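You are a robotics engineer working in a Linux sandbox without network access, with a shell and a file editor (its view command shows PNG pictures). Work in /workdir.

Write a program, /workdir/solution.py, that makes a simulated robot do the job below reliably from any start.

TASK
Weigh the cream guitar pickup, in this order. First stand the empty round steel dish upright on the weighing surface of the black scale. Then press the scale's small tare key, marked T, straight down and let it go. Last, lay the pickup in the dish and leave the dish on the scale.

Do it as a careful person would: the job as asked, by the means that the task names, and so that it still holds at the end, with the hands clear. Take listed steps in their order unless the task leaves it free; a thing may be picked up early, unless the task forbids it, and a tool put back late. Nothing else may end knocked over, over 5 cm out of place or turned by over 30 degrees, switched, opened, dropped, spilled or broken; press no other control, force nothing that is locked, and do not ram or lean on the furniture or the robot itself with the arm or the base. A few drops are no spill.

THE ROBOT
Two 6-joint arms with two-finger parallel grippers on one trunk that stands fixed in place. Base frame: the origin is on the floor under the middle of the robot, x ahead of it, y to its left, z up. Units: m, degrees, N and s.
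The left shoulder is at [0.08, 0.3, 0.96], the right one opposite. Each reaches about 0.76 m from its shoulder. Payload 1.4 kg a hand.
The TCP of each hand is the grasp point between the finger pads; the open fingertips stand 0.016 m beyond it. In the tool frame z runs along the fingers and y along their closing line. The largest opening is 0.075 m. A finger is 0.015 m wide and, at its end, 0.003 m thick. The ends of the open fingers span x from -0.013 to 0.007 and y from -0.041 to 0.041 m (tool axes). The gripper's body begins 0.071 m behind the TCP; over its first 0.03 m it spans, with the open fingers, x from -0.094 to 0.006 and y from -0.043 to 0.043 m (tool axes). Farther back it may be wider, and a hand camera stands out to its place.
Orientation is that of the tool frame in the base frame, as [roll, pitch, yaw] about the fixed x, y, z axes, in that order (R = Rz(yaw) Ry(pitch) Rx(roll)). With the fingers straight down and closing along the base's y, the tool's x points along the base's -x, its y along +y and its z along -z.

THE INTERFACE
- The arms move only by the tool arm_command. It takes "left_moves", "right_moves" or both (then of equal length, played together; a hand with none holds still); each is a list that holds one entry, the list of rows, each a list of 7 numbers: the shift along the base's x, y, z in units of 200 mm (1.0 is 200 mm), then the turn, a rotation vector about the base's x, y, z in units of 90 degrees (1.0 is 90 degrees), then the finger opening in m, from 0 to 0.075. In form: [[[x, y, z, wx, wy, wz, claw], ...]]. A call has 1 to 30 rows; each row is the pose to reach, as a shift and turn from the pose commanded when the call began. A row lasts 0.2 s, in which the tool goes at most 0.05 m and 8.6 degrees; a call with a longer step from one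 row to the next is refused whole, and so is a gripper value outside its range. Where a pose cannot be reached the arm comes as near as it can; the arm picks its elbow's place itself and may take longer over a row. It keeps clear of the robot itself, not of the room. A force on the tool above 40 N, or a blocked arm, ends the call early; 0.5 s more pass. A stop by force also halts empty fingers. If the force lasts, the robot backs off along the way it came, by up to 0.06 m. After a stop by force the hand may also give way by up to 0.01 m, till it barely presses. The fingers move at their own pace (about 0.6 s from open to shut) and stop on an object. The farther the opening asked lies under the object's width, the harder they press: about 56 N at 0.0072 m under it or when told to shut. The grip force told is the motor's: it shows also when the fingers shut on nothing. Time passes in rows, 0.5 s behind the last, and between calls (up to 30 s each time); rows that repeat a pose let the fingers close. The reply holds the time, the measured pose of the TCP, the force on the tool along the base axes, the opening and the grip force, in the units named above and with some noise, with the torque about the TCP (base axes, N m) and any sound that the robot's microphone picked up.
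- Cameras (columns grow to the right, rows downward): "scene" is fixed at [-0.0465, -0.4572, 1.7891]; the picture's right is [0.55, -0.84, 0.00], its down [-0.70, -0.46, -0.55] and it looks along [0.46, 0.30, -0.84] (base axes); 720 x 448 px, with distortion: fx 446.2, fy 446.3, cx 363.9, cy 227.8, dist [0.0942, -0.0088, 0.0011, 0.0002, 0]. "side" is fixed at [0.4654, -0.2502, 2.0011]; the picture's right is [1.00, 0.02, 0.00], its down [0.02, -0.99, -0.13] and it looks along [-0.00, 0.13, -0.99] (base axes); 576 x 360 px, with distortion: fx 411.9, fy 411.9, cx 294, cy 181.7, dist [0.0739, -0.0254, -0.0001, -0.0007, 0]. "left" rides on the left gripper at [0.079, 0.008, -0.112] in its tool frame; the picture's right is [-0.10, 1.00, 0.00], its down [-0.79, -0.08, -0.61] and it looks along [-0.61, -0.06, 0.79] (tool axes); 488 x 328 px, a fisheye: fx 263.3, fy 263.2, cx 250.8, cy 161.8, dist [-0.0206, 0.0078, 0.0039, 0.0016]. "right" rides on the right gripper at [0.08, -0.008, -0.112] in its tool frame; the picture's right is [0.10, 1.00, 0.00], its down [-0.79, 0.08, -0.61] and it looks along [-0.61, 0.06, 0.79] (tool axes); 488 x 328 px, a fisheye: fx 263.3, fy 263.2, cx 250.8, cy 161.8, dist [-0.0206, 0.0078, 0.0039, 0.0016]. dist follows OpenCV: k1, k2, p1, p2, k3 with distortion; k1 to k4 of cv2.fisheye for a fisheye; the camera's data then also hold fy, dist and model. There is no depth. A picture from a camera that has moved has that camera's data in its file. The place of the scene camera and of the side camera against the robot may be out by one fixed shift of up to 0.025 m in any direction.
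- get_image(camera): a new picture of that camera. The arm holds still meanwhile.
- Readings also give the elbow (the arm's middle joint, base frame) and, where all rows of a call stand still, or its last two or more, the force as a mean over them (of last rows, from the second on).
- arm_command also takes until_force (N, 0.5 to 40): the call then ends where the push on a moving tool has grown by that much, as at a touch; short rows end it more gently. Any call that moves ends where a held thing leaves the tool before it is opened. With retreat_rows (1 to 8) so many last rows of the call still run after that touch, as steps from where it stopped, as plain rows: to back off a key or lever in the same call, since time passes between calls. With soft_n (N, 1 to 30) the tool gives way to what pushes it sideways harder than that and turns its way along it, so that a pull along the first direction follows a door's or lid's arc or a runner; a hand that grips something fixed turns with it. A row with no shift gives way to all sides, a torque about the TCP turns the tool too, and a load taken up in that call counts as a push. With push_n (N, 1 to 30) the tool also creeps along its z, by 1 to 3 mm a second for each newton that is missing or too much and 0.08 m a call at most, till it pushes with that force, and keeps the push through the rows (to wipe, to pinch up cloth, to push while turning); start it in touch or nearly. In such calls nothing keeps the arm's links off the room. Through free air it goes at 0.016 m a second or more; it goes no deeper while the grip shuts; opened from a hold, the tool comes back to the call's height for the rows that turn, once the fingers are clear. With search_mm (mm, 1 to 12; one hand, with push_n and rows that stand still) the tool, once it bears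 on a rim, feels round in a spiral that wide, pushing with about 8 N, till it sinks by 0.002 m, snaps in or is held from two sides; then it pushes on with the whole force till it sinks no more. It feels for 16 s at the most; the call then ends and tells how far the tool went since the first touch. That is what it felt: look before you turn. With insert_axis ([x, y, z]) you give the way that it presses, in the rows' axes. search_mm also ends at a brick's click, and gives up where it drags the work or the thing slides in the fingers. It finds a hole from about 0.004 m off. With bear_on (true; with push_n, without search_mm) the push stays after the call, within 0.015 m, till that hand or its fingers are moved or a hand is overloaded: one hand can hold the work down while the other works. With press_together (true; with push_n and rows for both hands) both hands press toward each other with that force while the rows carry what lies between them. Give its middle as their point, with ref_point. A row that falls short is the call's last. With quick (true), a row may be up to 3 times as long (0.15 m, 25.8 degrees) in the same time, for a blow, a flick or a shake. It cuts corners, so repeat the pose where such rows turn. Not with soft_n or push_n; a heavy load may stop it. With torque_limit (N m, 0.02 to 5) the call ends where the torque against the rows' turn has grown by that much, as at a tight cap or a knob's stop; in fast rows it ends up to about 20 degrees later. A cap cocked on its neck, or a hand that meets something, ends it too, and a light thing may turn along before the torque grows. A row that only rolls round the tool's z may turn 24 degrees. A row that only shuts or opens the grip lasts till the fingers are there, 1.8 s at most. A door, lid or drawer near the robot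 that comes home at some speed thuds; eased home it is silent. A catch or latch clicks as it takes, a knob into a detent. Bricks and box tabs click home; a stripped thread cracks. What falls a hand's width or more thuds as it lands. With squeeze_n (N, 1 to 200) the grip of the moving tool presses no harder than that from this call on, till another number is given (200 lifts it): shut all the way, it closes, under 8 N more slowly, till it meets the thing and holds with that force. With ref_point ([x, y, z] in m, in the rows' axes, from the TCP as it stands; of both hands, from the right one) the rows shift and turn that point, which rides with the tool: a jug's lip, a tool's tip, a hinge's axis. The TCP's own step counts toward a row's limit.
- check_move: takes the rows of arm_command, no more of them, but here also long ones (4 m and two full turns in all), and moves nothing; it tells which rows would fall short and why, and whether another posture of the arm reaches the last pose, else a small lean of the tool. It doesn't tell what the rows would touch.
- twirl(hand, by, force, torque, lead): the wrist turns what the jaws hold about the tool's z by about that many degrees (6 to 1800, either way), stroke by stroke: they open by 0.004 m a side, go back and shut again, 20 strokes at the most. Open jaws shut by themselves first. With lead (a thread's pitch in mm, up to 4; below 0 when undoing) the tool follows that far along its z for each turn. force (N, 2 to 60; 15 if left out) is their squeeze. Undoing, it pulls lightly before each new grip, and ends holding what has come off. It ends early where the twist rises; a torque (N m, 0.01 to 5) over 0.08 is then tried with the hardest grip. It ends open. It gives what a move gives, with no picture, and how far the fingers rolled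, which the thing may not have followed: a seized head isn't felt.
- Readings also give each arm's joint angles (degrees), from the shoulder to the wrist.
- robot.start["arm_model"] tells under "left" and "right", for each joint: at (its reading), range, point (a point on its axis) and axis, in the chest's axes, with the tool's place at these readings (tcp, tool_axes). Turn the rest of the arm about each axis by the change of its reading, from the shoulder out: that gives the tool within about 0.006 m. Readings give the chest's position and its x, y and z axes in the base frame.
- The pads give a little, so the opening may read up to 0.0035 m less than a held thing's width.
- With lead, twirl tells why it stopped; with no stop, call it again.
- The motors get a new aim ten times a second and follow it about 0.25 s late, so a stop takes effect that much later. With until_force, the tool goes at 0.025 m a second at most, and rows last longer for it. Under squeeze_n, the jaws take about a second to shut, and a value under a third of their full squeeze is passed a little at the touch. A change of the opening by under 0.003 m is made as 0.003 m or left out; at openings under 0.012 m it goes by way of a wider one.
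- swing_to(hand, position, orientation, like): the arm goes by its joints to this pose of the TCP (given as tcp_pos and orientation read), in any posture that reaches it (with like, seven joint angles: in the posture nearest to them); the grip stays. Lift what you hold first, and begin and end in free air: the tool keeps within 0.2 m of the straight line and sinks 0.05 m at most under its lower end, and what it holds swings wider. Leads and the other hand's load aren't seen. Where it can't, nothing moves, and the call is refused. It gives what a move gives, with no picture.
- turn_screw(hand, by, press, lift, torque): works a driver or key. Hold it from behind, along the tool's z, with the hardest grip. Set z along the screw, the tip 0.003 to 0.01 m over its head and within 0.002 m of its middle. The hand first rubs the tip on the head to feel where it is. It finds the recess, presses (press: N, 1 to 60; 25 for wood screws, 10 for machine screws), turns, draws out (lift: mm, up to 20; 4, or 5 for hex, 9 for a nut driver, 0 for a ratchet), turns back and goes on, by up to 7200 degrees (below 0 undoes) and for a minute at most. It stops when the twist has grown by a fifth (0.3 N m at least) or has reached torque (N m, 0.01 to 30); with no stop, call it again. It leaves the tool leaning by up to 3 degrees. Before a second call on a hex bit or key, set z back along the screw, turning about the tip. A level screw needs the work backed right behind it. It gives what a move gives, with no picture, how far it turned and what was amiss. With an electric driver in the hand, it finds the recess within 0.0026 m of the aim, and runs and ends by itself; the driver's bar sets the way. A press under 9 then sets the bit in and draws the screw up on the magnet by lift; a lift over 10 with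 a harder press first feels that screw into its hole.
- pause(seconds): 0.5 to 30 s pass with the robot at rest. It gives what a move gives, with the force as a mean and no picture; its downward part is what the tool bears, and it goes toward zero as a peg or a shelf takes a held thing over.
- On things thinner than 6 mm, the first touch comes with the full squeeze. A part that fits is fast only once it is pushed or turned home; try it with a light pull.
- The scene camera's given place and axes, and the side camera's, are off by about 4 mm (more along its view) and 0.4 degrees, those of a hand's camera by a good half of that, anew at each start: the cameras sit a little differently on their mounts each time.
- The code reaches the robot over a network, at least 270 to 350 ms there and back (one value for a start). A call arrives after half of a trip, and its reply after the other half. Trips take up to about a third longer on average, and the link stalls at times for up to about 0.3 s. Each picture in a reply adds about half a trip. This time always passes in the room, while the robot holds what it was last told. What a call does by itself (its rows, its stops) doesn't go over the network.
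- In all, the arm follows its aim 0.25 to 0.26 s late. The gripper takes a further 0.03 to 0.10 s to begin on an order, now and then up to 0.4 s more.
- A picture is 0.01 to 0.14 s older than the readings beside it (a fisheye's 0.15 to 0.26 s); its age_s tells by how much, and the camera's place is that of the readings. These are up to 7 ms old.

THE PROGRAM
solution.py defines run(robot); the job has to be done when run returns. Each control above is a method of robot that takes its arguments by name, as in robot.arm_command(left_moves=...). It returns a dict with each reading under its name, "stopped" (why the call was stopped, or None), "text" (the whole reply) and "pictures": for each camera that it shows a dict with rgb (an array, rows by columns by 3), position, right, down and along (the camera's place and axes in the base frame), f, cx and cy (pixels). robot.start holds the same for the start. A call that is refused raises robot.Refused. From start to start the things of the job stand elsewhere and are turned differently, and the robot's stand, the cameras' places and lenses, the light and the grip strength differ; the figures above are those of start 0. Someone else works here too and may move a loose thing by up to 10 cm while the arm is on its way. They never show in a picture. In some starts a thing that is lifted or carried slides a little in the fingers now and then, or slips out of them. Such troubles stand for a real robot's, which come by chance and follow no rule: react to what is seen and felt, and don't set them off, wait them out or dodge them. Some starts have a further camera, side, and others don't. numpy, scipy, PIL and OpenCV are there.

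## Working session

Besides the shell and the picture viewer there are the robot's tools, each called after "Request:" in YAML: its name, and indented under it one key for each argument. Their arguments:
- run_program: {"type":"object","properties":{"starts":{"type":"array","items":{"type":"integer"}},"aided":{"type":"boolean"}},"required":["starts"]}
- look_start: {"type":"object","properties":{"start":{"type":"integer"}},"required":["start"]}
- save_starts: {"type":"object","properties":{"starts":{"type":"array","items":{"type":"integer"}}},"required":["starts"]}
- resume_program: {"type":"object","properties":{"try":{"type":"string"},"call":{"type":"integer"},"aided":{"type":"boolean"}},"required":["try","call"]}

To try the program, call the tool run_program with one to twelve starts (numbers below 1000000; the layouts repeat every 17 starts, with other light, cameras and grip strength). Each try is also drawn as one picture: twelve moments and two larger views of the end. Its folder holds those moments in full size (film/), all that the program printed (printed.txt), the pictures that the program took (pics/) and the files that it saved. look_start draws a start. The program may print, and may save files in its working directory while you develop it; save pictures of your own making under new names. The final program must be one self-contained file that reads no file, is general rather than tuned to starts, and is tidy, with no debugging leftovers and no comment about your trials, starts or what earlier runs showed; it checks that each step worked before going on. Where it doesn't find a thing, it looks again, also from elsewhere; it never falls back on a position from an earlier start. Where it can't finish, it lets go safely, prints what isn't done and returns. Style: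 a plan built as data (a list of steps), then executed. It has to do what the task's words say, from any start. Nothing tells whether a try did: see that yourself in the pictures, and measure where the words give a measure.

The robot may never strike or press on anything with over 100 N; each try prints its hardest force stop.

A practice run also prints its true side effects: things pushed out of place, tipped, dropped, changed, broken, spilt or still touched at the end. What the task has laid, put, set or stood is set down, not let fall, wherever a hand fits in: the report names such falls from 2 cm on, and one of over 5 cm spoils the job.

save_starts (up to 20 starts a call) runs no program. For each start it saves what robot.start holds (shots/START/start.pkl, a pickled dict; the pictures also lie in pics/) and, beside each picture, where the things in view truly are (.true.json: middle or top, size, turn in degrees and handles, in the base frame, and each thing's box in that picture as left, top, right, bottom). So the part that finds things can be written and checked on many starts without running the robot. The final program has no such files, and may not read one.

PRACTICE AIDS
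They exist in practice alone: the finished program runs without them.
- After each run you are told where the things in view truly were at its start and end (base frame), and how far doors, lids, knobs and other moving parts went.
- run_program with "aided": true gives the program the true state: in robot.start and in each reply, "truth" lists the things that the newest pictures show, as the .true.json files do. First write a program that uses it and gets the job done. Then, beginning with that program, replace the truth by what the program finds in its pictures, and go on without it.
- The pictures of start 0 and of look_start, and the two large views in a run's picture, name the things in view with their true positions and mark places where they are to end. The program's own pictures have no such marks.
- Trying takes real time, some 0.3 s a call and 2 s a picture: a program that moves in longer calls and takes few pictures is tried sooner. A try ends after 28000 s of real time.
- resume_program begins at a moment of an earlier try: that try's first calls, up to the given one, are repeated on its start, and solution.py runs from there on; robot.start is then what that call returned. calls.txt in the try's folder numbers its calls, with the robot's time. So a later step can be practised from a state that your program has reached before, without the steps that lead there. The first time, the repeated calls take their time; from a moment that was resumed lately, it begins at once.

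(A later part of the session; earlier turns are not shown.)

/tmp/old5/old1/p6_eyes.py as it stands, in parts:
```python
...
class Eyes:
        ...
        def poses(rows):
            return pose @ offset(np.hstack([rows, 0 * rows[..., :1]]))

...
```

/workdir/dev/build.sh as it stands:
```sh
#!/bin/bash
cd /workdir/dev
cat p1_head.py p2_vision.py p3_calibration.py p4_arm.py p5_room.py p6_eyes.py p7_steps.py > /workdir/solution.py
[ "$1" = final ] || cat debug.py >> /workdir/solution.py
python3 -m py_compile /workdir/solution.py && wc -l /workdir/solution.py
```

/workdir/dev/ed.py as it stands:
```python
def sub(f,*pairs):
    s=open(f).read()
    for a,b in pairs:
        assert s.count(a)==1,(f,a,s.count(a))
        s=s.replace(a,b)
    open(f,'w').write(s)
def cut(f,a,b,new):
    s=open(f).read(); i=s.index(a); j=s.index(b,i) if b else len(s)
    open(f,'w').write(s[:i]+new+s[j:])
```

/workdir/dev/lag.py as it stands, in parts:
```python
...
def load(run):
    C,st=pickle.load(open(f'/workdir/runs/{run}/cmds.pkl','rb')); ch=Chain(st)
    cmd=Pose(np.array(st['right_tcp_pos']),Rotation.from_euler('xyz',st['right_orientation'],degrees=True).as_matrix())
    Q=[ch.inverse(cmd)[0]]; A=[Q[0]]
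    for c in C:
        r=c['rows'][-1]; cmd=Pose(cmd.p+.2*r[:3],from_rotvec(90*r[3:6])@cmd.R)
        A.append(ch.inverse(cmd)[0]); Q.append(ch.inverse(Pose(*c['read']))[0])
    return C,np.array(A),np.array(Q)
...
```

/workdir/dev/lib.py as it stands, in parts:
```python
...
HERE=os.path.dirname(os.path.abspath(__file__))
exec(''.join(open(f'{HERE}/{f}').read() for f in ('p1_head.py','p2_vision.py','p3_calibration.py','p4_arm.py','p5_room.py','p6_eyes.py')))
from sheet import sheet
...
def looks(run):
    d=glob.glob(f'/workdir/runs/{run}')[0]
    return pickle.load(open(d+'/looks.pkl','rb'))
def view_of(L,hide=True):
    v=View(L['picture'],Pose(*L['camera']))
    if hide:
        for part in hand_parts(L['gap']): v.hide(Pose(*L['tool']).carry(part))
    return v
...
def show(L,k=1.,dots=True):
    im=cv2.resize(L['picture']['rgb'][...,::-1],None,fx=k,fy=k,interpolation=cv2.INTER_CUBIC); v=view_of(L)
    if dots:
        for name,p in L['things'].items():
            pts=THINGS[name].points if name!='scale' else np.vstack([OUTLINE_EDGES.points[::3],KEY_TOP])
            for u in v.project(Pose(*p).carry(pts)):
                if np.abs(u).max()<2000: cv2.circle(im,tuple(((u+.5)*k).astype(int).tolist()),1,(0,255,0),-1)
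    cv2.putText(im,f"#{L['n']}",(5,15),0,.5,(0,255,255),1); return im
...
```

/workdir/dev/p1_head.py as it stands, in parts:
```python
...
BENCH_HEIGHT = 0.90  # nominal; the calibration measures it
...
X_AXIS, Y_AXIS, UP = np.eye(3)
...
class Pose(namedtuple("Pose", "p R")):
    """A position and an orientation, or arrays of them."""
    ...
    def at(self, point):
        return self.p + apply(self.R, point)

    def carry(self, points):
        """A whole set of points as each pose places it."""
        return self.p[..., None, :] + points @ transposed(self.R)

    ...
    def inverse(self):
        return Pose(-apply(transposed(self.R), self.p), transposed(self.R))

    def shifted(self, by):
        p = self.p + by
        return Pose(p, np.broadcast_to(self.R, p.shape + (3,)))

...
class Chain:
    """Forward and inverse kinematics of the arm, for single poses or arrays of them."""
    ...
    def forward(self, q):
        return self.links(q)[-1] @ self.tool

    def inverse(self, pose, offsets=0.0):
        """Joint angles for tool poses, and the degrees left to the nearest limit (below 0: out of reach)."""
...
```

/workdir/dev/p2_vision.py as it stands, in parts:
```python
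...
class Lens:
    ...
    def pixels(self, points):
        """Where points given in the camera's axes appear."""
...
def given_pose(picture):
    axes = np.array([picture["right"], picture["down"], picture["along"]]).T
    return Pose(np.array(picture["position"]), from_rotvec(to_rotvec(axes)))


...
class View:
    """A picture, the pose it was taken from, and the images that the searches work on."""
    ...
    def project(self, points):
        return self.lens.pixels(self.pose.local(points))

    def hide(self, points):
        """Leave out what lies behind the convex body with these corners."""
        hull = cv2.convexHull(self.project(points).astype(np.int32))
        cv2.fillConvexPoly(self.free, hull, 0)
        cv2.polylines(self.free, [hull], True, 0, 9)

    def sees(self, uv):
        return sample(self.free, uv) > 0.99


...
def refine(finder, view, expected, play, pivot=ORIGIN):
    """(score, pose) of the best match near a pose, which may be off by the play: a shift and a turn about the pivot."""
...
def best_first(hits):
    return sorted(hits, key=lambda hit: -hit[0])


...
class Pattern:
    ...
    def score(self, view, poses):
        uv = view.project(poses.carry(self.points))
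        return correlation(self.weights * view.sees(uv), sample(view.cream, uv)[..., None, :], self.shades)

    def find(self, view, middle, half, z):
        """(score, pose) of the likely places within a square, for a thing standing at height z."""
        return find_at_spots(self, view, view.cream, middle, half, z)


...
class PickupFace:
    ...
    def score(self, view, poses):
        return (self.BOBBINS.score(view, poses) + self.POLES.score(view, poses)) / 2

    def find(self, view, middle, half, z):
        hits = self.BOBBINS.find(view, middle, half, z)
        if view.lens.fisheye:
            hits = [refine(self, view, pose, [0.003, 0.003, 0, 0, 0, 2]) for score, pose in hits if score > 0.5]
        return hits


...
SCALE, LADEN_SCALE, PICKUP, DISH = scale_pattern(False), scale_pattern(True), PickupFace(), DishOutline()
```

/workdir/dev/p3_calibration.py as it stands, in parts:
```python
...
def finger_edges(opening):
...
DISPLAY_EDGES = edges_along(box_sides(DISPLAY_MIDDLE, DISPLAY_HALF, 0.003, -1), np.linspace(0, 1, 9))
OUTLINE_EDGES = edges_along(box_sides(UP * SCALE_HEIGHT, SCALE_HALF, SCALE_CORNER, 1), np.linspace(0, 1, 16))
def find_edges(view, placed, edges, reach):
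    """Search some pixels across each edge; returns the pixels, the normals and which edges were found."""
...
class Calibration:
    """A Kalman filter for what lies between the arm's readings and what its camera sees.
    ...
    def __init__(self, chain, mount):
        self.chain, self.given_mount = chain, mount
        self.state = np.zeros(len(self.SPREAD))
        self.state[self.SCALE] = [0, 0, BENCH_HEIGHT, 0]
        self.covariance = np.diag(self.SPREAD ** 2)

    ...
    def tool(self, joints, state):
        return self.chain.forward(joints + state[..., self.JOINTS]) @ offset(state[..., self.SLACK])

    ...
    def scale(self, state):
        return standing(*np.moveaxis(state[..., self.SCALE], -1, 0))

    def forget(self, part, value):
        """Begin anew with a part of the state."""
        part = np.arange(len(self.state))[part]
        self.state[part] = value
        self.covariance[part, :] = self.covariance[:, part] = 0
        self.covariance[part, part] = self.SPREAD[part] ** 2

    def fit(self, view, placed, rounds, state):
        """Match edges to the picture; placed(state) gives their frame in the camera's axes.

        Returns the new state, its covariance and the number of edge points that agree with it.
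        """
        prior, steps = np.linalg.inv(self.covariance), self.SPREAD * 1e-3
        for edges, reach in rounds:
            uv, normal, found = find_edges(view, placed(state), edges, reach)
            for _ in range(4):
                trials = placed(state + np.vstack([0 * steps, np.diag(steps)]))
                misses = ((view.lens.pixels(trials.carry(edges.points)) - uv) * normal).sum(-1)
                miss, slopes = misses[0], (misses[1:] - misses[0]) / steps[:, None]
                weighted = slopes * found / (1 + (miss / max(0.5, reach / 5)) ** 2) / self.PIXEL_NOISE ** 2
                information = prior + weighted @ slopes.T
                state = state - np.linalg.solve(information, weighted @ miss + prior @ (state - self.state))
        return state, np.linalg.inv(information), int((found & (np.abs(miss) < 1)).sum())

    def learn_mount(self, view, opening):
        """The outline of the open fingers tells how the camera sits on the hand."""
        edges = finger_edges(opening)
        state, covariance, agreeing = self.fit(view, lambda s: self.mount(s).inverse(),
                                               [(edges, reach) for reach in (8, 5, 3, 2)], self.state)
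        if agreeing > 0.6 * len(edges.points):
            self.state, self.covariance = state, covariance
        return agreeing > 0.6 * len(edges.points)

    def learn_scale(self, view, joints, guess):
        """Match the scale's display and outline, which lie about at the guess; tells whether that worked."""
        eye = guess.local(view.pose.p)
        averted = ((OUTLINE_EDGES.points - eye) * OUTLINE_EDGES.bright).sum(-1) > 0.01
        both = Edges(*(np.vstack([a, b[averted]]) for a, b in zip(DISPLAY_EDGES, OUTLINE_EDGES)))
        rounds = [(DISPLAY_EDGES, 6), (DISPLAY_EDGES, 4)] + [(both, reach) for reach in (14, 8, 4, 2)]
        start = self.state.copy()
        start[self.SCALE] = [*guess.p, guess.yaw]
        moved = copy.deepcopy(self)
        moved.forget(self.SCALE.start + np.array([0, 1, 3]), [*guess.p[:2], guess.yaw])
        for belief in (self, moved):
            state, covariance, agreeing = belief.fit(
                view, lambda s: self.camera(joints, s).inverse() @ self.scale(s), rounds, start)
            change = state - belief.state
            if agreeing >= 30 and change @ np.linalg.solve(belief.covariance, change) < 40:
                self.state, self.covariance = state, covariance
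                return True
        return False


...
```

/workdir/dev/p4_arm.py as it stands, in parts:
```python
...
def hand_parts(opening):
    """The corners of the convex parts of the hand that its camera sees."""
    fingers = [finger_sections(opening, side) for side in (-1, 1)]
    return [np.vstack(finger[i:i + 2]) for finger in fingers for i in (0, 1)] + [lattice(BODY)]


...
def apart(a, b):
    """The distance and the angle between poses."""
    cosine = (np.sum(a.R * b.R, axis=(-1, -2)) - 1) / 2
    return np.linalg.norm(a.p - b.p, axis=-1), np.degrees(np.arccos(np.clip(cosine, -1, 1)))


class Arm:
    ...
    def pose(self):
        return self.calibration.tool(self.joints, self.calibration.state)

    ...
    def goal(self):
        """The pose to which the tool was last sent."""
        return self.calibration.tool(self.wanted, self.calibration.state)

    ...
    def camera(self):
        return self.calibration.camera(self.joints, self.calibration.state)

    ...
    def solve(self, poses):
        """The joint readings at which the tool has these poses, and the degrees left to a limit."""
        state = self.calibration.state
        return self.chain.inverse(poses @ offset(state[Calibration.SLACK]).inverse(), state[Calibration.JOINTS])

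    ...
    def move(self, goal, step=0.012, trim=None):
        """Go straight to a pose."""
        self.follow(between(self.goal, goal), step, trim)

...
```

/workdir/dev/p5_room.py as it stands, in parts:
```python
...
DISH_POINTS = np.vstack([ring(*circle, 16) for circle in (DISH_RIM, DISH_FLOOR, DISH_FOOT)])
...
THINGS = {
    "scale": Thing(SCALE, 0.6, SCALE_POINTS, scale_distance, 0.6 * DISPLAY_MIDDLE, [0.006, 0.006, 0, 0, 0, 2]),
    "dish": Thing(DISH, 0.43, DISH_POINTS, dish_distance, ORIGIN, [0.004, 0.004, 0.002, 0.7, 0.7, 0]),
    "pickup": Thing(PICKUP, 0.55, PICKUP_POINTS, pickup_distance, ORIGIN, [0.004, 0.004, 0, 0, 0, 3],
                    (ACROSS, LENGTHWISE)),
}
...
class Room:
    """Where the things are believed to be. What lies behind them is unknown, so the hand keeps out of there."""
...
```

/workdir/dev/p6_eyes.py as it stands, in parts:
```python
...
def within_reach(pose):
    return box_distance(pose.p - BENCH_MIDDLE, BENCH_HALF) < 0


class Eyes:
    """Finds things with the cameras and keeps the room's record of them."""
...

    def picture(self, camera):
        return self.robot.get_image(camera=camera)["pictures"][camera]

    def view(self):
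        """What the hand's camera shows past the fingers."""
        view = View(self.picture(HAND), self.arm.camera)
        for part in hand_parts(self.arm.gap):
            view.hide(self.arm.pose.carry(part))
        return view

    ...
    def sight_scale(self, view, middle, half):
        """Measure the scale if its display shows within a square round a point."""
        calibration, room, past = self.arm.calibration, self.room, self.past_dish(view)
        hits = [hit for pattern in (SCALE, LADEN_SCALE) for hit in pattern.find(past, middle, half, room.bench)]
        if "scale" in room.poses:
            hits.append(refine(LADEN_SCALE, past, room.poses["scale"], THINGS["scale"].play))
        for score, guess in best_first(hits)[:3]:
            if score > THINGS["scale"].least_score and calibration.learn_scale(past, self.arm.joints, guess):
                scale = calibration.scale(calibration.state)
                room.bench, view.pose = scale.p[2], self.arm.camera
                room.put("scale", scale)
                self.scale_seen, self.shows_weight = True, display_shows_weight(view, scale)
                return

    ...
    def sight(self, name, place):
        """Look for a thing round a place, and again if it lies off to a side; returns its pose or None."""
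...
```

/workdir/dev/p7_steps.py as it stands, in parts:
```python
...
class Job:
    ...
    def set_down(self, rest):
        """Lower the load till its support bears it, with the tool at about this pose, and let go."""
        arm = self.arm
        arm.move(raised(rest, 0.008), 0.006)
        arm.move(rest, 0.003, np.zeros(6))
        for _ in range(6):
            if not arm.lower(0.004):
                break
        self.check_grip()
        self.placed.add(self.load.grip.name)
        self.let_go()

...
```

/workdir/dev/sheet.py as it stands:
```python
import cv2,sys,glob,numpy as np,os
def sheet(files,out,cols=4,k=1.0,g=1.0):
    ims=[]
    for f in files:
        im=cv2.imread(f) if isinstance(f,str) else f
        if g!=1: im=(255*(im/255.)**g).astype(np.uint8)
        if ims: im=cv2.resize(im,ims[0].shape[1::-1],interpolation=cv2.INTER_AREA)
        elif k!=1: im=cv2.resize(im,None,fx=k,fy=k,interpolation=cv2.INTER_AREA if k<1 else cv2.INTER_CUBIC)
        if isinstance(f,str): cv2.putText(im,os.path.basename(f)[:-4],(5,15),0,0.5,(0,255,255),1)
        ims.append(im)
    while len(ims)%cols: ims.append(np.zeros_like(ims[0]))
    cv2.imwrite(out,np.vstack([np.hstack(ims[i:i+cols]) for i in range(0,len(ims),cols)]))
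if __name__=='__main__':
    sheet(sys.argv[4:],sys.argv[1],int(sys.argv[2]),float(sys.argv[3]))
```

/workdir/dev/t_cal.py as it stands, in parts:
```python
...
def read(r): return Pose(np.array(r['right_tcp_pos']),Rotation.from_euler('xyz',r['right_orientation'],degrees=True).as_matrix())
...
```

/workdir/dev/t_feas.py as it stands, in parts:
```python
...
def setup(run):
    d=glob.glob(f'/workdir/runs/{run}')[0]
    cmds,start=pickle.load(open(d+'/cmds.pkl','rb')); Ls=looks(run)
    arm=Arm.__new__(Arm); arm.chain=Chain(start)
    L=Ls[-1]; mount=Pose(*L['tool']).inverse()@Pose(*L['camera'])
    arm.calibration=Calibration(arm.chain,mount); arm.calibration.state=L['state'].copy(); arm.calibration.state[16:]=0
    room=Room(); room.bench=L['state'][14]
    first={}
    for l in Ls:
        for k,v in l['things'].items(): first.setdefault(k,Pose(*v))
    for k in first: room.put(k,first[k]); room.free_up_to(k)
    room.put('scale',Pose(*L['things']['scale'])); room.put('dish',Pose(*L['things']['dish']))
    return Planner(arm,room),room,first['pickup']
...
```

```bash
cd /workdir/dev; grep -E "^(LOOK|SPOT|==)" /workdir/runs/032_start183/dbg.txt | head -50 | cut -c1-170; python3 - <<'E'
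from lib import *
Ls=looks('032_start183')
print([L['n'] for L in Ls][:30])
sheet([show(L,.8,True) for L in Ls[:18:2]],'/workdir/view/s.png',3)
E
```

```text
== survey
LOOK #4 scale_seen False weight None q [0. 0. 0. 0. 0. 0.] scale [  0.   0. 900.] 0.0 slack [0. 0. 0.]
SPOT scale None
LOOK #9 scale_seen False weight None q [0. 0. 0. 0. 0. 0.] scale [  0.   0. 900.] 0.0 slack [0. 0. 0.]
SPOT scale [538.6 -20.  902.7] -0.7 score 0.64  ERR [0. 0. 0.] yaw -90.0 true tilt 0
LOOK #11 scale_seen False weight None q [ 0.5  3.4  2.   0.3  2.8 -1.4] scale [538.6 -20.  902.7] -0.7 slack [0. 0. 0.]
SPOT scale None
LOOK #13 scale_seen False weight None q [ 0.5  3.4  2.   0.3  2.8 -1.4] scale [538.6 -20.  902.7] -0.7 slack [0. 0. 0.]
SPOT scale None
LOOK #15 scale_seen False weight None q [ 0.5  3.4  2.   0.3  2.8 -1.4] scale [538.6 -20.  902.7] -0.7 slack [0. 0. 0.]
SPOT scale None
LOOK #17 scale_seen False weight None q [ 0.5  3.4  2.   0.3  2.8 -1.4] scale [538.6 -20.  902.7] -0.7 slack [0. 0. 0.]
SPOT scale None
LOOK #19 scale_seen False weight None q [ 0.5  3.4  2.   0.3  2.8 -1.4] scale [538.6 -20.  902.7] -0.7 slack [0. 0. 0.]
SPOT scale None
LOOK #21 scale_seen False weight None q [ 0.5  3.4  2.   0.3  2.8 -1.4] scale [538.6 -20.  902.7] -0.7 slack [0. 0. 0.]
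SPOT scale None
LOOK #23 scale_seen False weight None q [ 0.5  3.4  2.   0.3  2.8 -1.4] scale [538.6 -20.  902.7] -0.7 slack [0. 0. 0.]
SPOT scale [550.8  23.3 903.7] -0.5 score 0.52  ERR [0. 0. 0.] yaw -90.0 true tilt 0
LOOK #25 scale_seen False weight None q [ 0.5  3.4  2.2  0.5  3.4 -1.2] scale [550.8  23.3 903.7] -0.5 slack [0. 0. 0.]
SPOT scale None
LOOK #27 scale_seen False weight None q [ 0.5  3.4  2.2  0.5  3.4 -1.2] scale [550.8  23.3 903.7] -0.5 slack [0. 0. 0.]
SPOT scale None
== survey TROUBLE the scale is nowhere to be seen
== recover
== survey
LOOK #31 scale_seen False weight None q [ 0.5  3.4  2.2  0.5  3.4 -1.2] scale [550.8  23.3 903.7] -0.5 slack [0. 0. 0.]
SPOT scale None
LOOK #36 scale_seen False weight None q [ 0.5  3.4  2.2  0.5  3.4 -1.2] scale [550.8  23.3 903.7] -0.5 slack [0. 0. 0.]
SPOT scale None
LOOK #38 scale_seen False weight None q [ 0.5  3.4  2.2  0.5  3.4 -1.2] scale [550.8  23.3 903.7] -0.5 slack [0. 0. 0.]
SPOT scale None
LOOK #40 scale_seen False weight None q [ 0.5  3.4  2.2  0.5  3.4 -1.2] scale [550.8  23.3 903.7] -0.5 slack [0. 0. 0.]
SPOT scale None
LOOK #42 scale_seen False weight None q [ 0.5  3.4  2.2  0.5  3.4 -1.2] scale [550.8  23.3 903.7] -0.5 slack [0. 0. 0.]
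SPOT scale [ 832.2 -367.1  904.6] 9.8 score 0.56  ERR [0. 0. 0.] yaw -90.0 true tilt 0
LOOK #44 scale_seen False weight None q [ 0.3  3.5  2.  -0.   2.9 -1.6] scale [ 832.2 -367.1  904.6] 9.8 slack [0. 0. 0.]
SPOT scale [ 831.5 -269.3  907. ] 4.2 score 0.53  ERR [0. 0. 0.] yaw -90.0 true tilt 0
LOOK #46 scale_seen True weight True q [ 0.4  1.7  4.4 -0.5  3.  -1.6] scale [ 834.3 -284.   908.4] -6.1 slack [ 0.5 -0.5  0.9]
SPOT scale [ 834.3 -284.   908.4] -6.1 score 0.51  ERR [0. 0. 0.] yaw -90.0 true tilt 0
LOOK #48 scale_seen True weight True q [ 0.4  1.3  4.8 -0.4  3.1 -1.1] scale [ 828.  -288.9  909.7] -6.8 slack [1.  1.3 0.9]
LOOK #51 scale_seen False weight None q [ 0.4  1.3  4.8 -0.4  3.1 -1.1] scale [ 828.  -288.9  909.7] -6.8 slack [0. 0. 0.]
LOOK #53 scale_seen True weight True q [ 0.4  1.   5.2 -0.5  3.2 -0.9] scale [ 825.6 -290.4  910.5] -7.0 slack [0.5 0.3 0.9]
SPOT scale [ 825.6 -290.4  910.5] -7.0 score 0.51  ERR [0. 0. 0.] yaw -90.0 true tilt 0
LOOK #55 scale_seen False weight None q [ 0.4  1.   5.2 -0.5  3.2 -0.9] scale [ 825.6 -290.4  910.5] -7.0 slack [0. 0. 0.]
SPOT pickup None
LOOK #60 scale_seen False weight None q [ 0.4  1.   5.2 -0.5  3.2 -0.9] scale [ 825.6 -290.4  910.5] -7.0 slack [0. 0. 0.]
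SPOT pickup None
LOOK #62 scale_seen False weight None q [ 0.4  1.   5.2 -0.5  3.2 -0.9] scale [ 825.6 -290.4  910.5] -7.0 slack [0. 0. 0.]
SPOT pickup None
[4, 9, 11, 13, 15, 17, 19, 21, 23, 25, 27, 31, 36, 38, 40, 42, 44, 46, 48, 51, 53, 55, 60, 62, 64, 66, 68, 70, 72, 74]
```

View /workdir/view/s.png

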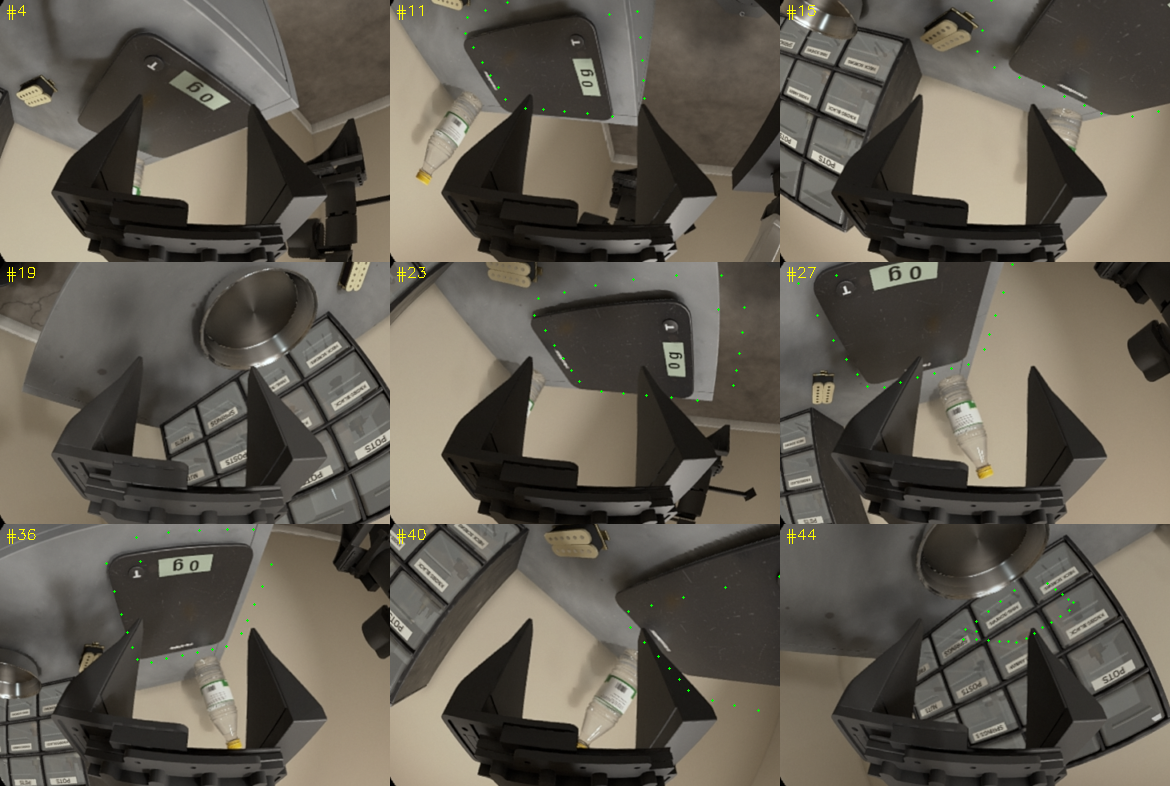

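```bash
cd /workdir/dev; cat > t_183.py <<'E'
from lib import *
run=sys.argv[1]
d=glob.glob(f'/workdir/runs/{run}')[0]
cmds,start=pickle.load(open(d+'/cmds.pkl','rb')); Ls=looks(run); chain=Chain(start)
L0=Ls[0]
gp=given_pose(L0['picture']); mount=chain.forward(L0['joints']).inverse()@gp
print('mount state',L0['state'][6:9]*1e3,L0['state'][9:12])
def fresh():
    c=Calibration(chain,mount); c.state[6:12]=L0['state'][6:12]; c.covariance[6:12,6:12]*=.1; return c
ims=[]
for L in Ls:
    if L['n'] not in map(int,sys.argv[2:]): continue
    c=fresh(); v=View(L['picture'],c.camera(L['joints'],c.state))
    for part in hand_parts(L['gap']): v.hide(c.tool(L['joints'],c.state).carry(part))
    hits=best_first([h for p in (SCALE,LADEN_SCALE) for h in p.find(v,np.array([.52,0.01,0]),.16,.9)])
    print('#',L['n'],[(round(s,2),(p.p*1e3).round().tolist(),round(float(p.yaw))) for s,p in hits[:4]])
    for s,g in hits[:2]:
        c=fresh(); c.state[12:16]=[*g.p,g.yaw]
        fit=Calibration.fit
        def f2(self,view,placed,rounds,state):
            out=fit(self,view,placed,rounds,state); ch=out[0]-self.state
            print('   agreeing',out[2],'maha %.1f'%(ch@np.linalg.solve(self.covariance,ch)),'q',out[0][:6],'scale',out[0][12:15]*1e3,out[0][15].round(1)); f2.s=out[0]; return out
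        Calibration.fit=f2; c.learn_scale(v,L['joints'],g); Calibration.fit=fit
        im=cv2.resize(L['picture']['rgb'][...,::-1],None,fx=1.2,fy=1.2,interpolation=cv2.INTER_CUBIC)
        pts=np.vstack([OUTLINE_EDGES.points,DISPLAY_EDGES.points[::2]])
        for col,uv in (((0,0,255),v.project(g.carry(pts))),((0,255,0),v.lens.pixels((c.camera(L['joints'],f2.s).inverse()@c.scale(f2.s)).carry(pts)))):
            for u in uv: cv2.circle(im,tuple(((u+.5)*1.2).astype(int).tolist()),1,col,-1)
        ims.append(im); break
sheet(ims,'/workdir/view/s.png',2)
E
python3 t_183.py 032_start183 4 9 11 36
```

```text
mount state [2.43 0.15 4.37] [-0.11  0.01 -0.09]
# 4 [(np.float64(0.59), [609.0, 38.0, 900.0], -24), (np.float64(0.59), [614.0, 55.0, 900.0], -6), (np.float64(0.57), [609.0, 38.0, 900.0], -24), (np.float64(0.57), [617.0, 62.0, 900.0], -1)]
   agreeing 20 maha 4.4 q [-0.35 -1.51 -0.82  0.05 -1.    0.86] scale [644.7   91.5  898.65] -9.8
   agreeing 20 maha 4.4 q [-0.35 -1.51 -0.82  0.05 -1.    0.86] scale [644.7   91.5  898.65] -9.8
# 9 [(np.float64(0.63), [546.0, 52.0, 900.0], -4), (np.float64(0.63), [601.0, 62.0, 900.0], -3), (np.float64(0.62), [601.0, 62.0, 900.0], -3), (np.float64(0.61), [549.0, 56.0, 900.0], -1)]
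   agreeing 38 maha 14.5 q [ 0.5   3.32  2.03  0.41  2.94 -1.48] scale [539.71 -20.18 902.6 ] -0.6
# 11 [(np.float64(0.64), [616.0, 66.0, 900.0], -4), (np.float64(0.63), [614.0, 69.0, 900.0], -2), (np.float64(0.63), [617.0, 62.0, 900.0], -5), (np.float64(0.6), [614.0, 61.0, 900.0], 1)]
   agreeing 62 maha 10.7 q [ 0.27  1.21  1.68  2.95  2.11 -1.13] scale [580.12  10.36 897.75] -1.9
# 36 [(np.float64(0.71), [617.0, 39.0, 900.0], -6), (np.float64(0.71), [617.0, 39.0, 900.0], -6), (np.float64(0.71), [617.0, 39.0, 900.0], -6), (np.float64(0.69), [618.0, 44.0, 900.0], -5)]
   agreeing 67 maha 11.9 q [ 0.03  0.63  1.58  3.51  2.29 -1.12] scale [577.83   9.29 896.64] -1.6
```

View /workdir/view/s.png

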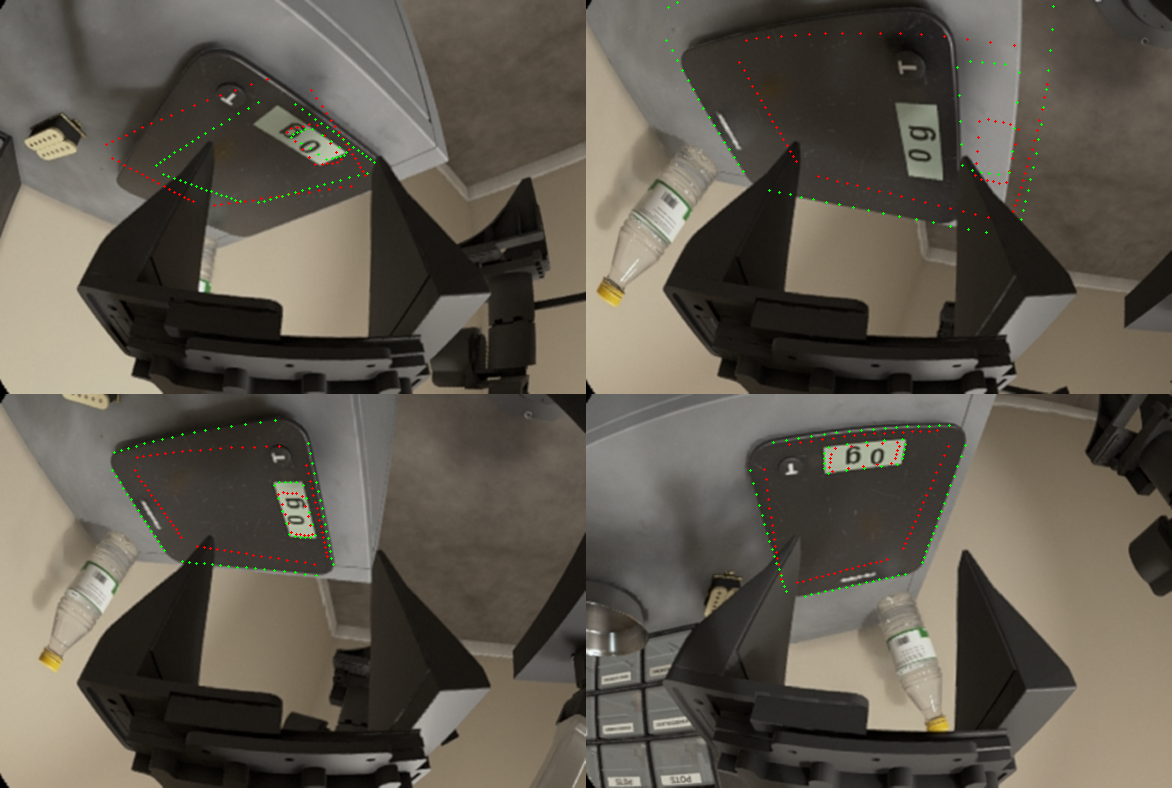

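```bash
cd /workdir/dev; cat > t_acc.py <<'E'
from lib import *
import re
rows=[]
for d in sorted(glob.glob('/workdir/runs/02[0-9]*')+glob.glob('/workdir/runs/03*')):
    if not os.path.exists(d+'/looks.pkl') or d.split('/')[-1][:3] in('021','022','026','031'): continue
    seen={int(m[0]) for m in re.findall(r'LOOK #(\d+) scale_seen (True)',open(d+'/dbg.txt').read())}
    for L in pickle.load(open(d+'/looks.pkl','rb')):
        if L['n'] not in seen: continue
        v=view_of(L); s=Pose(*L['things']['scale'])
        if 'dish' in L['things']: v.hide(Pose(*L['things']['dish']).carry(DISH_POINTS))
        placed=v.pose.inverse()@s
        uv,n,found=find_edges(v,placed,DISPLAY_EDGES,2); p=v.project(s.carry(DISPLAY_EDGES.points))
        ok=found&(np.abs(((uv-p)*n).sum(-1))<1); vis=v.sees(p)
        rows.append((os.path.basename(d),L['n'],float(LADEN_SCALE.score(v,s)),float(SCALE.score(v,s)),int(ok.sum()),int(vis.sum()),L['state'][:6]))
pickle.dump(rows,open('/tmp/acc.pkl','wb'))
good=[r for r in rows if '183' not in r[0]]
a=np.array([r[2:6] for r in good]); print(len(a))
for name,x in (('laden',a[:,0]),('max',a[:,:2].max(1)),('agree',a[:,2]),('share',a[:,2]/np.maximum(a[:,3],1))): print(name,np.percentile(x,[0,.5,1,2,5,10,50]))
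for r in sorted(good,key=lambda r:r[4])[:8]: print(r[:6])
for r in sorted(good,key=lambda r:max(r[2:4]))[:5]: print(r[:6])
print([r[1:6] for r in rows if '183' in r[0]][:6])
last={r[0][4:]:r[6] for r in good}; q=np.array(list(last.values())); print(len(q),q.std(0),np.sort(q[:,1:4].sum(1))[[0,1,2,-3,-2,-1]])
E
python3 t_acc.py
```

```text
734
laden [0.49 0.59 0.62 0.65 0.72 0.76 0.85]
max [0.56 0.6  0.63 0.65 0.72 0.76 0.85]
agree [16.  18.  20.  21.  23.  26.3 36. ]
share [0.86 0.93 0.96 1.   1.   1.   1.  ]
('032_start182', 11, 0.4890857568384323, 0.5798504997446671, 16, 16)
('025_start161', 10, 0.5198367928001277, 0.6782375191080902, 17, 17)
('023_start2006', 11, 0.6218847736748535, 0.6583240937539578, 18, 18)
('024_start152', 132, 0.5711942678285954, 0.4530896526006224, 18, 18)
('032_start180', 100, 0.6267898645053259, 0.46143610635729404, 18, 19)
('024_start152', 111, 0.5591215656691355, 0.4394132319546195, 19, 19)
('020_start1013', 11, 0.6725607740313888, 0.7022384038144217, 20, 20)
('027_start176', 165, 0.6048168147760079, 0.4765225157618643, 20, 20)
('024_start152', 111, 0.5591215656691355, 0.4394132319546195, 19, 19)
('024_start152', 132, 0.5711942678285954, 0.4530896526006224, 18, 18)
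('032_start182', 11, 0.4890857568384323, 0.5798504997446671, 16, 16)
('027_start176', 335, 0.6015229393609012, 0.47346495174145575, 20, 20)
('027_start176', 165, 0.6048168147760079, 0.4765225157618643, 20, 20)
[(46, 0.6249871343413285, 0.5071958402753814, 20, 36), (48, 0.6991322883438019, 0.5451947620162612, 20, 36), (53, 0.6158414473883566, 0.5105930287040518, 23, 36), (66, 0.5695500124332059, 0.5327761057602497, 21, 36), (70, 0.6243135656182136, 0.5796292450733654, 30, 36), (81, 0.6555186481916424, 0.5308200981326556, 31, 36)]
57 [0.15 0.44 0.67 1.99 1.09 1.86] [-3.02 -2.98 -2.95  4.48  4.53  6.04]
```

```bash
cd /workdir/dev; mkdir -p old7; cp p*.py lib.py sheet.py old7/; cat > e7.py <<'E'
from ed import *
sub('p3_calibration.py',
("""        Returns the new state, its covariance and the number of edge points that agree with it.
""","""        Returns the new state, its covariance, which edge points agree with it, and which ones are in sight.
"""),
("""np.linalg.inv(information), int((found & (np.abs(miss) < 1)).sum())
""","""np.linalg.inv(information), found & (np.abs(miss) < 1), view.sees(uv)
"""),
('''        edges = finger_edges(opening)
        state, covariance, agreeing = self.fit(view, lambda s: self.mount(s).inverse(),
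                                               [(edges, reach) for reach in (8, 5, 3, 2)], self.state)
        if agreeing > 0.6 * len(edges.points):
            self.state, self.covariance = state, covariance
        return agreeing > 0.6 * len(edges.points)
''','''        rounds = [(finger_edges(opening), reach) for reach in (8, 5, 3, 2)]
        state, covariance, agreeing, _ = self.fit(view, lambda s: self.mount(s).inverse(), rounds, self.state)
        if agreeing.mean() > 0.6:
            self.state, self.covariance = state, covariance
'''),
("""            state, covariance, agreeing = belief.fit(
""","""            state, covariance, agreeing, in_sight = belief.fit(
"""),
("""            change = state - belief.state
            if agreeing >= 30 and change @ np.linalg.solve(belief.covariance, change) < 40:
""","""            display, change = slice(len(DISPLAY_EDGES.points)), state - belief.state
            matches = agreeing.sum() >= 30 and agreeing[display].sum() >= max(0.85 * in_sight[display].sum(), 15)
            if matches and change @ np.linalg.solve(belief.covariance, change) < 40:
"""),
)
sub('p6_eyes.py',
("""        hits = [hit for pattern in (SCALE, LADEN_SCALE) for hit in pattern.find(past, middle, half, room.bench)]
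        if "scale" in room.poses:
            hits.append(refine(LADEN_SCALE, past, room.poses["scale"], THINGS["scale"].play))
        for score, guess in best_first(hits)[:3]:
""","""        if "scale" in room.poses:
            hits = [hit for pattern in (SCALE, LADEN_SCALE) for hit in pattern.find(past, middle, half, room.bench)]
            hits.append(refine(LADEN_SCALE, past, room.poses["scale"], THINGS["scale"].play))
        else:  # before the calibration, the camera may be well above or below where it is read
            hits = [hit for z in room.bench + np.linspace(-0.04, 0.04, 7) for hit in SCALE.find(past, middle, half, z)]
        for score, guess in best_first(hit for hit in hits if within_reach(hit[1]))[:3]:
"""),
)
E
python3 e7.py; cat > t_first.py <<'E'
import sys
sys.path.insert(0,sys.argv[1])
from lib import *
rng=np.random.default_rng(int(sys.argv[2])); import collections; C=collections.Counter(); t0=time.time()
for d in sorted(glob.glob('/workdir/runs/02[03]*')+glob.glob('/workdir/runs/03[02]*')):
    cmds,start=pickle.load(open(d+'/cmds.pkl','rb')); Ls=pickle.load(open(d+'/looks.pkl','rb')); chain=Chain(start); L=Ls[0]
    mount=chain.forward(L['joints']).inverse()@given_pose(L['picture'])
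    true=Ls[3]['state'].copy(); true[16:]=0
    if '183' in d: true[:6]=[.15,.9,1.6,3.2,2.2,-1.1]; true[12:16]=[.579,.010,.897,-1.7]
    for rep in range(2):
        q=rng.normal(0,1,6)*[.5,.9,1,2.6,2,2.5]*1.2 if rep else true[:6]
        joints=L['joints']+true[:6]-q
        c=Calibration(chain,mount); c.state[6:12]=L['state'][6:12]; c.covariance[6:12,6:12]*=.1
        want=c.camera(L['joints'],true).inverse()@c.scale(true)
        arm=type('A',(),dict(calibration=c,joints=joints,camera=property(lambda s:c.camera(joints,c.state))))()
        e=Eyes.__new__(Eyes); e.arm,e.room,e.scale_seen=arm,Room(),False
        v=View(L['picture'],arm.camera)
        for part in hand_parts(L['gap']): v.hide(c.tool(joints,c.state).carry(part))
        e.sight_scale(v,c.scale(true).at(THINGS['scale'].mark)+rng.normal(0,.012,3),.16)
        if not e.scale_seen: r='none'
        else:
            got=arm.camera.inverse()@e.room.poses['scale']; dist,ang=apart(got,want); r='ok' if dist<.012 and ang<2.5 else 'WRONG'
        C[rep,r]+=1
        if r!='ok': print(os.path.basename(d),rep,r,q,'pitch %.1f'%q[1:4].sum(),'%.0f mm %.1f'%(dist*1e3,ang) if r=='WRONG' else '')
print(sorted(C.items()),time.time()-t0)
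E
(python3 t_first.py old7 1 > /tmp/o.txt &  python3 t_first.py . 1 > /tmp/n.txt; wait); echo OLD; cat /tmp/o.txt; echo NEW; cat /tmp/n.txt
```

```text
Still running in the background as job /tmp/bash_jobs.1000/dcee98df2cf5 (pid 9588).
```

```bash
cat /tmp/bash_jobs.1000/dcee98df2cf5/stdout /tmp/bash_jobs.1000/dcee98df2cf5/stderr | cut -c1-140
```

```text
OLD
030_start3005 0 none [-0.03 -0.73  2.95  3.79  1.66 -2.04] pitch 6.0 
032_start181 1 none [ 0.03  0.96  2.56  2.85 -0.67  0.11] pitch 6.4 
032_start182 1 none [ 0.81  1.91  0.09  5.02  1.72 -1.25] pitch 7.0 
032_start183 0 none [ 0.15  0.9   1.6   3.2   2.2  -1.1 ] pitch 5.7 
[((0, 'none'), 2), ((0, 'ok'), 38), ((1, 'none'), 2), ((1, 'ok'), 38)] 129.01962065696716
NEW
[((0, 'ok'), 40), ((1, 'ok'), 40)] 610.1456606388092
```

```bash
cd /workdir/dev; cat > e8.py <<'E'
from ed import *
sub('p6_eyes.py',("np.linspace(-0.04, 0.04, 7)","np.linspace(-0.04, 0.04, 5)"),
('''    def picture(self, camera):
''','''    def start_afresh(self):
        """Drop all that was learnt from the scale, since a wrong match would spoil every later one."""
        self.arm.calibration.forget(Calibration.JOINTS, 0)
        self.arm.calibration.forget(Calibration.SCALE, [0, 0, BENCH_HEIGHT, 0])
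        self.room.poses.pop("scale", None)
        self.room.bench = BENCH_HEIGHT

    def picture(self, camera):
'''))
sub('p3_calibration.py',("""        self.state[self.SCALE] = [0, 0, BENCH_HEIGHT, 0]
""",""))
sub('p7_steps.py',("""        arm = self.arm
        arm.move(arm.goal.shifted(UP * max(""","""        arm = self.arm
        self.eyes.start_afresh()
        arm.move(arm.goal.shifted(UP * max("""))
E
python3 e8.py; sed -i 's/c=Calibration(chain,mount); c.state\[6:12\]/c=Calibration(chain,mount); c.state[14]=.9; c.state[6:12]/' t_first.py; ./build.sh; timeout 560 python3 t_first.py . 2 | cut -c1-140
```

```text
1604 /workdir/solution.py
[((0, 'ok'), 40), ((1, 'ok'), 40)] 426.6179883480072
```

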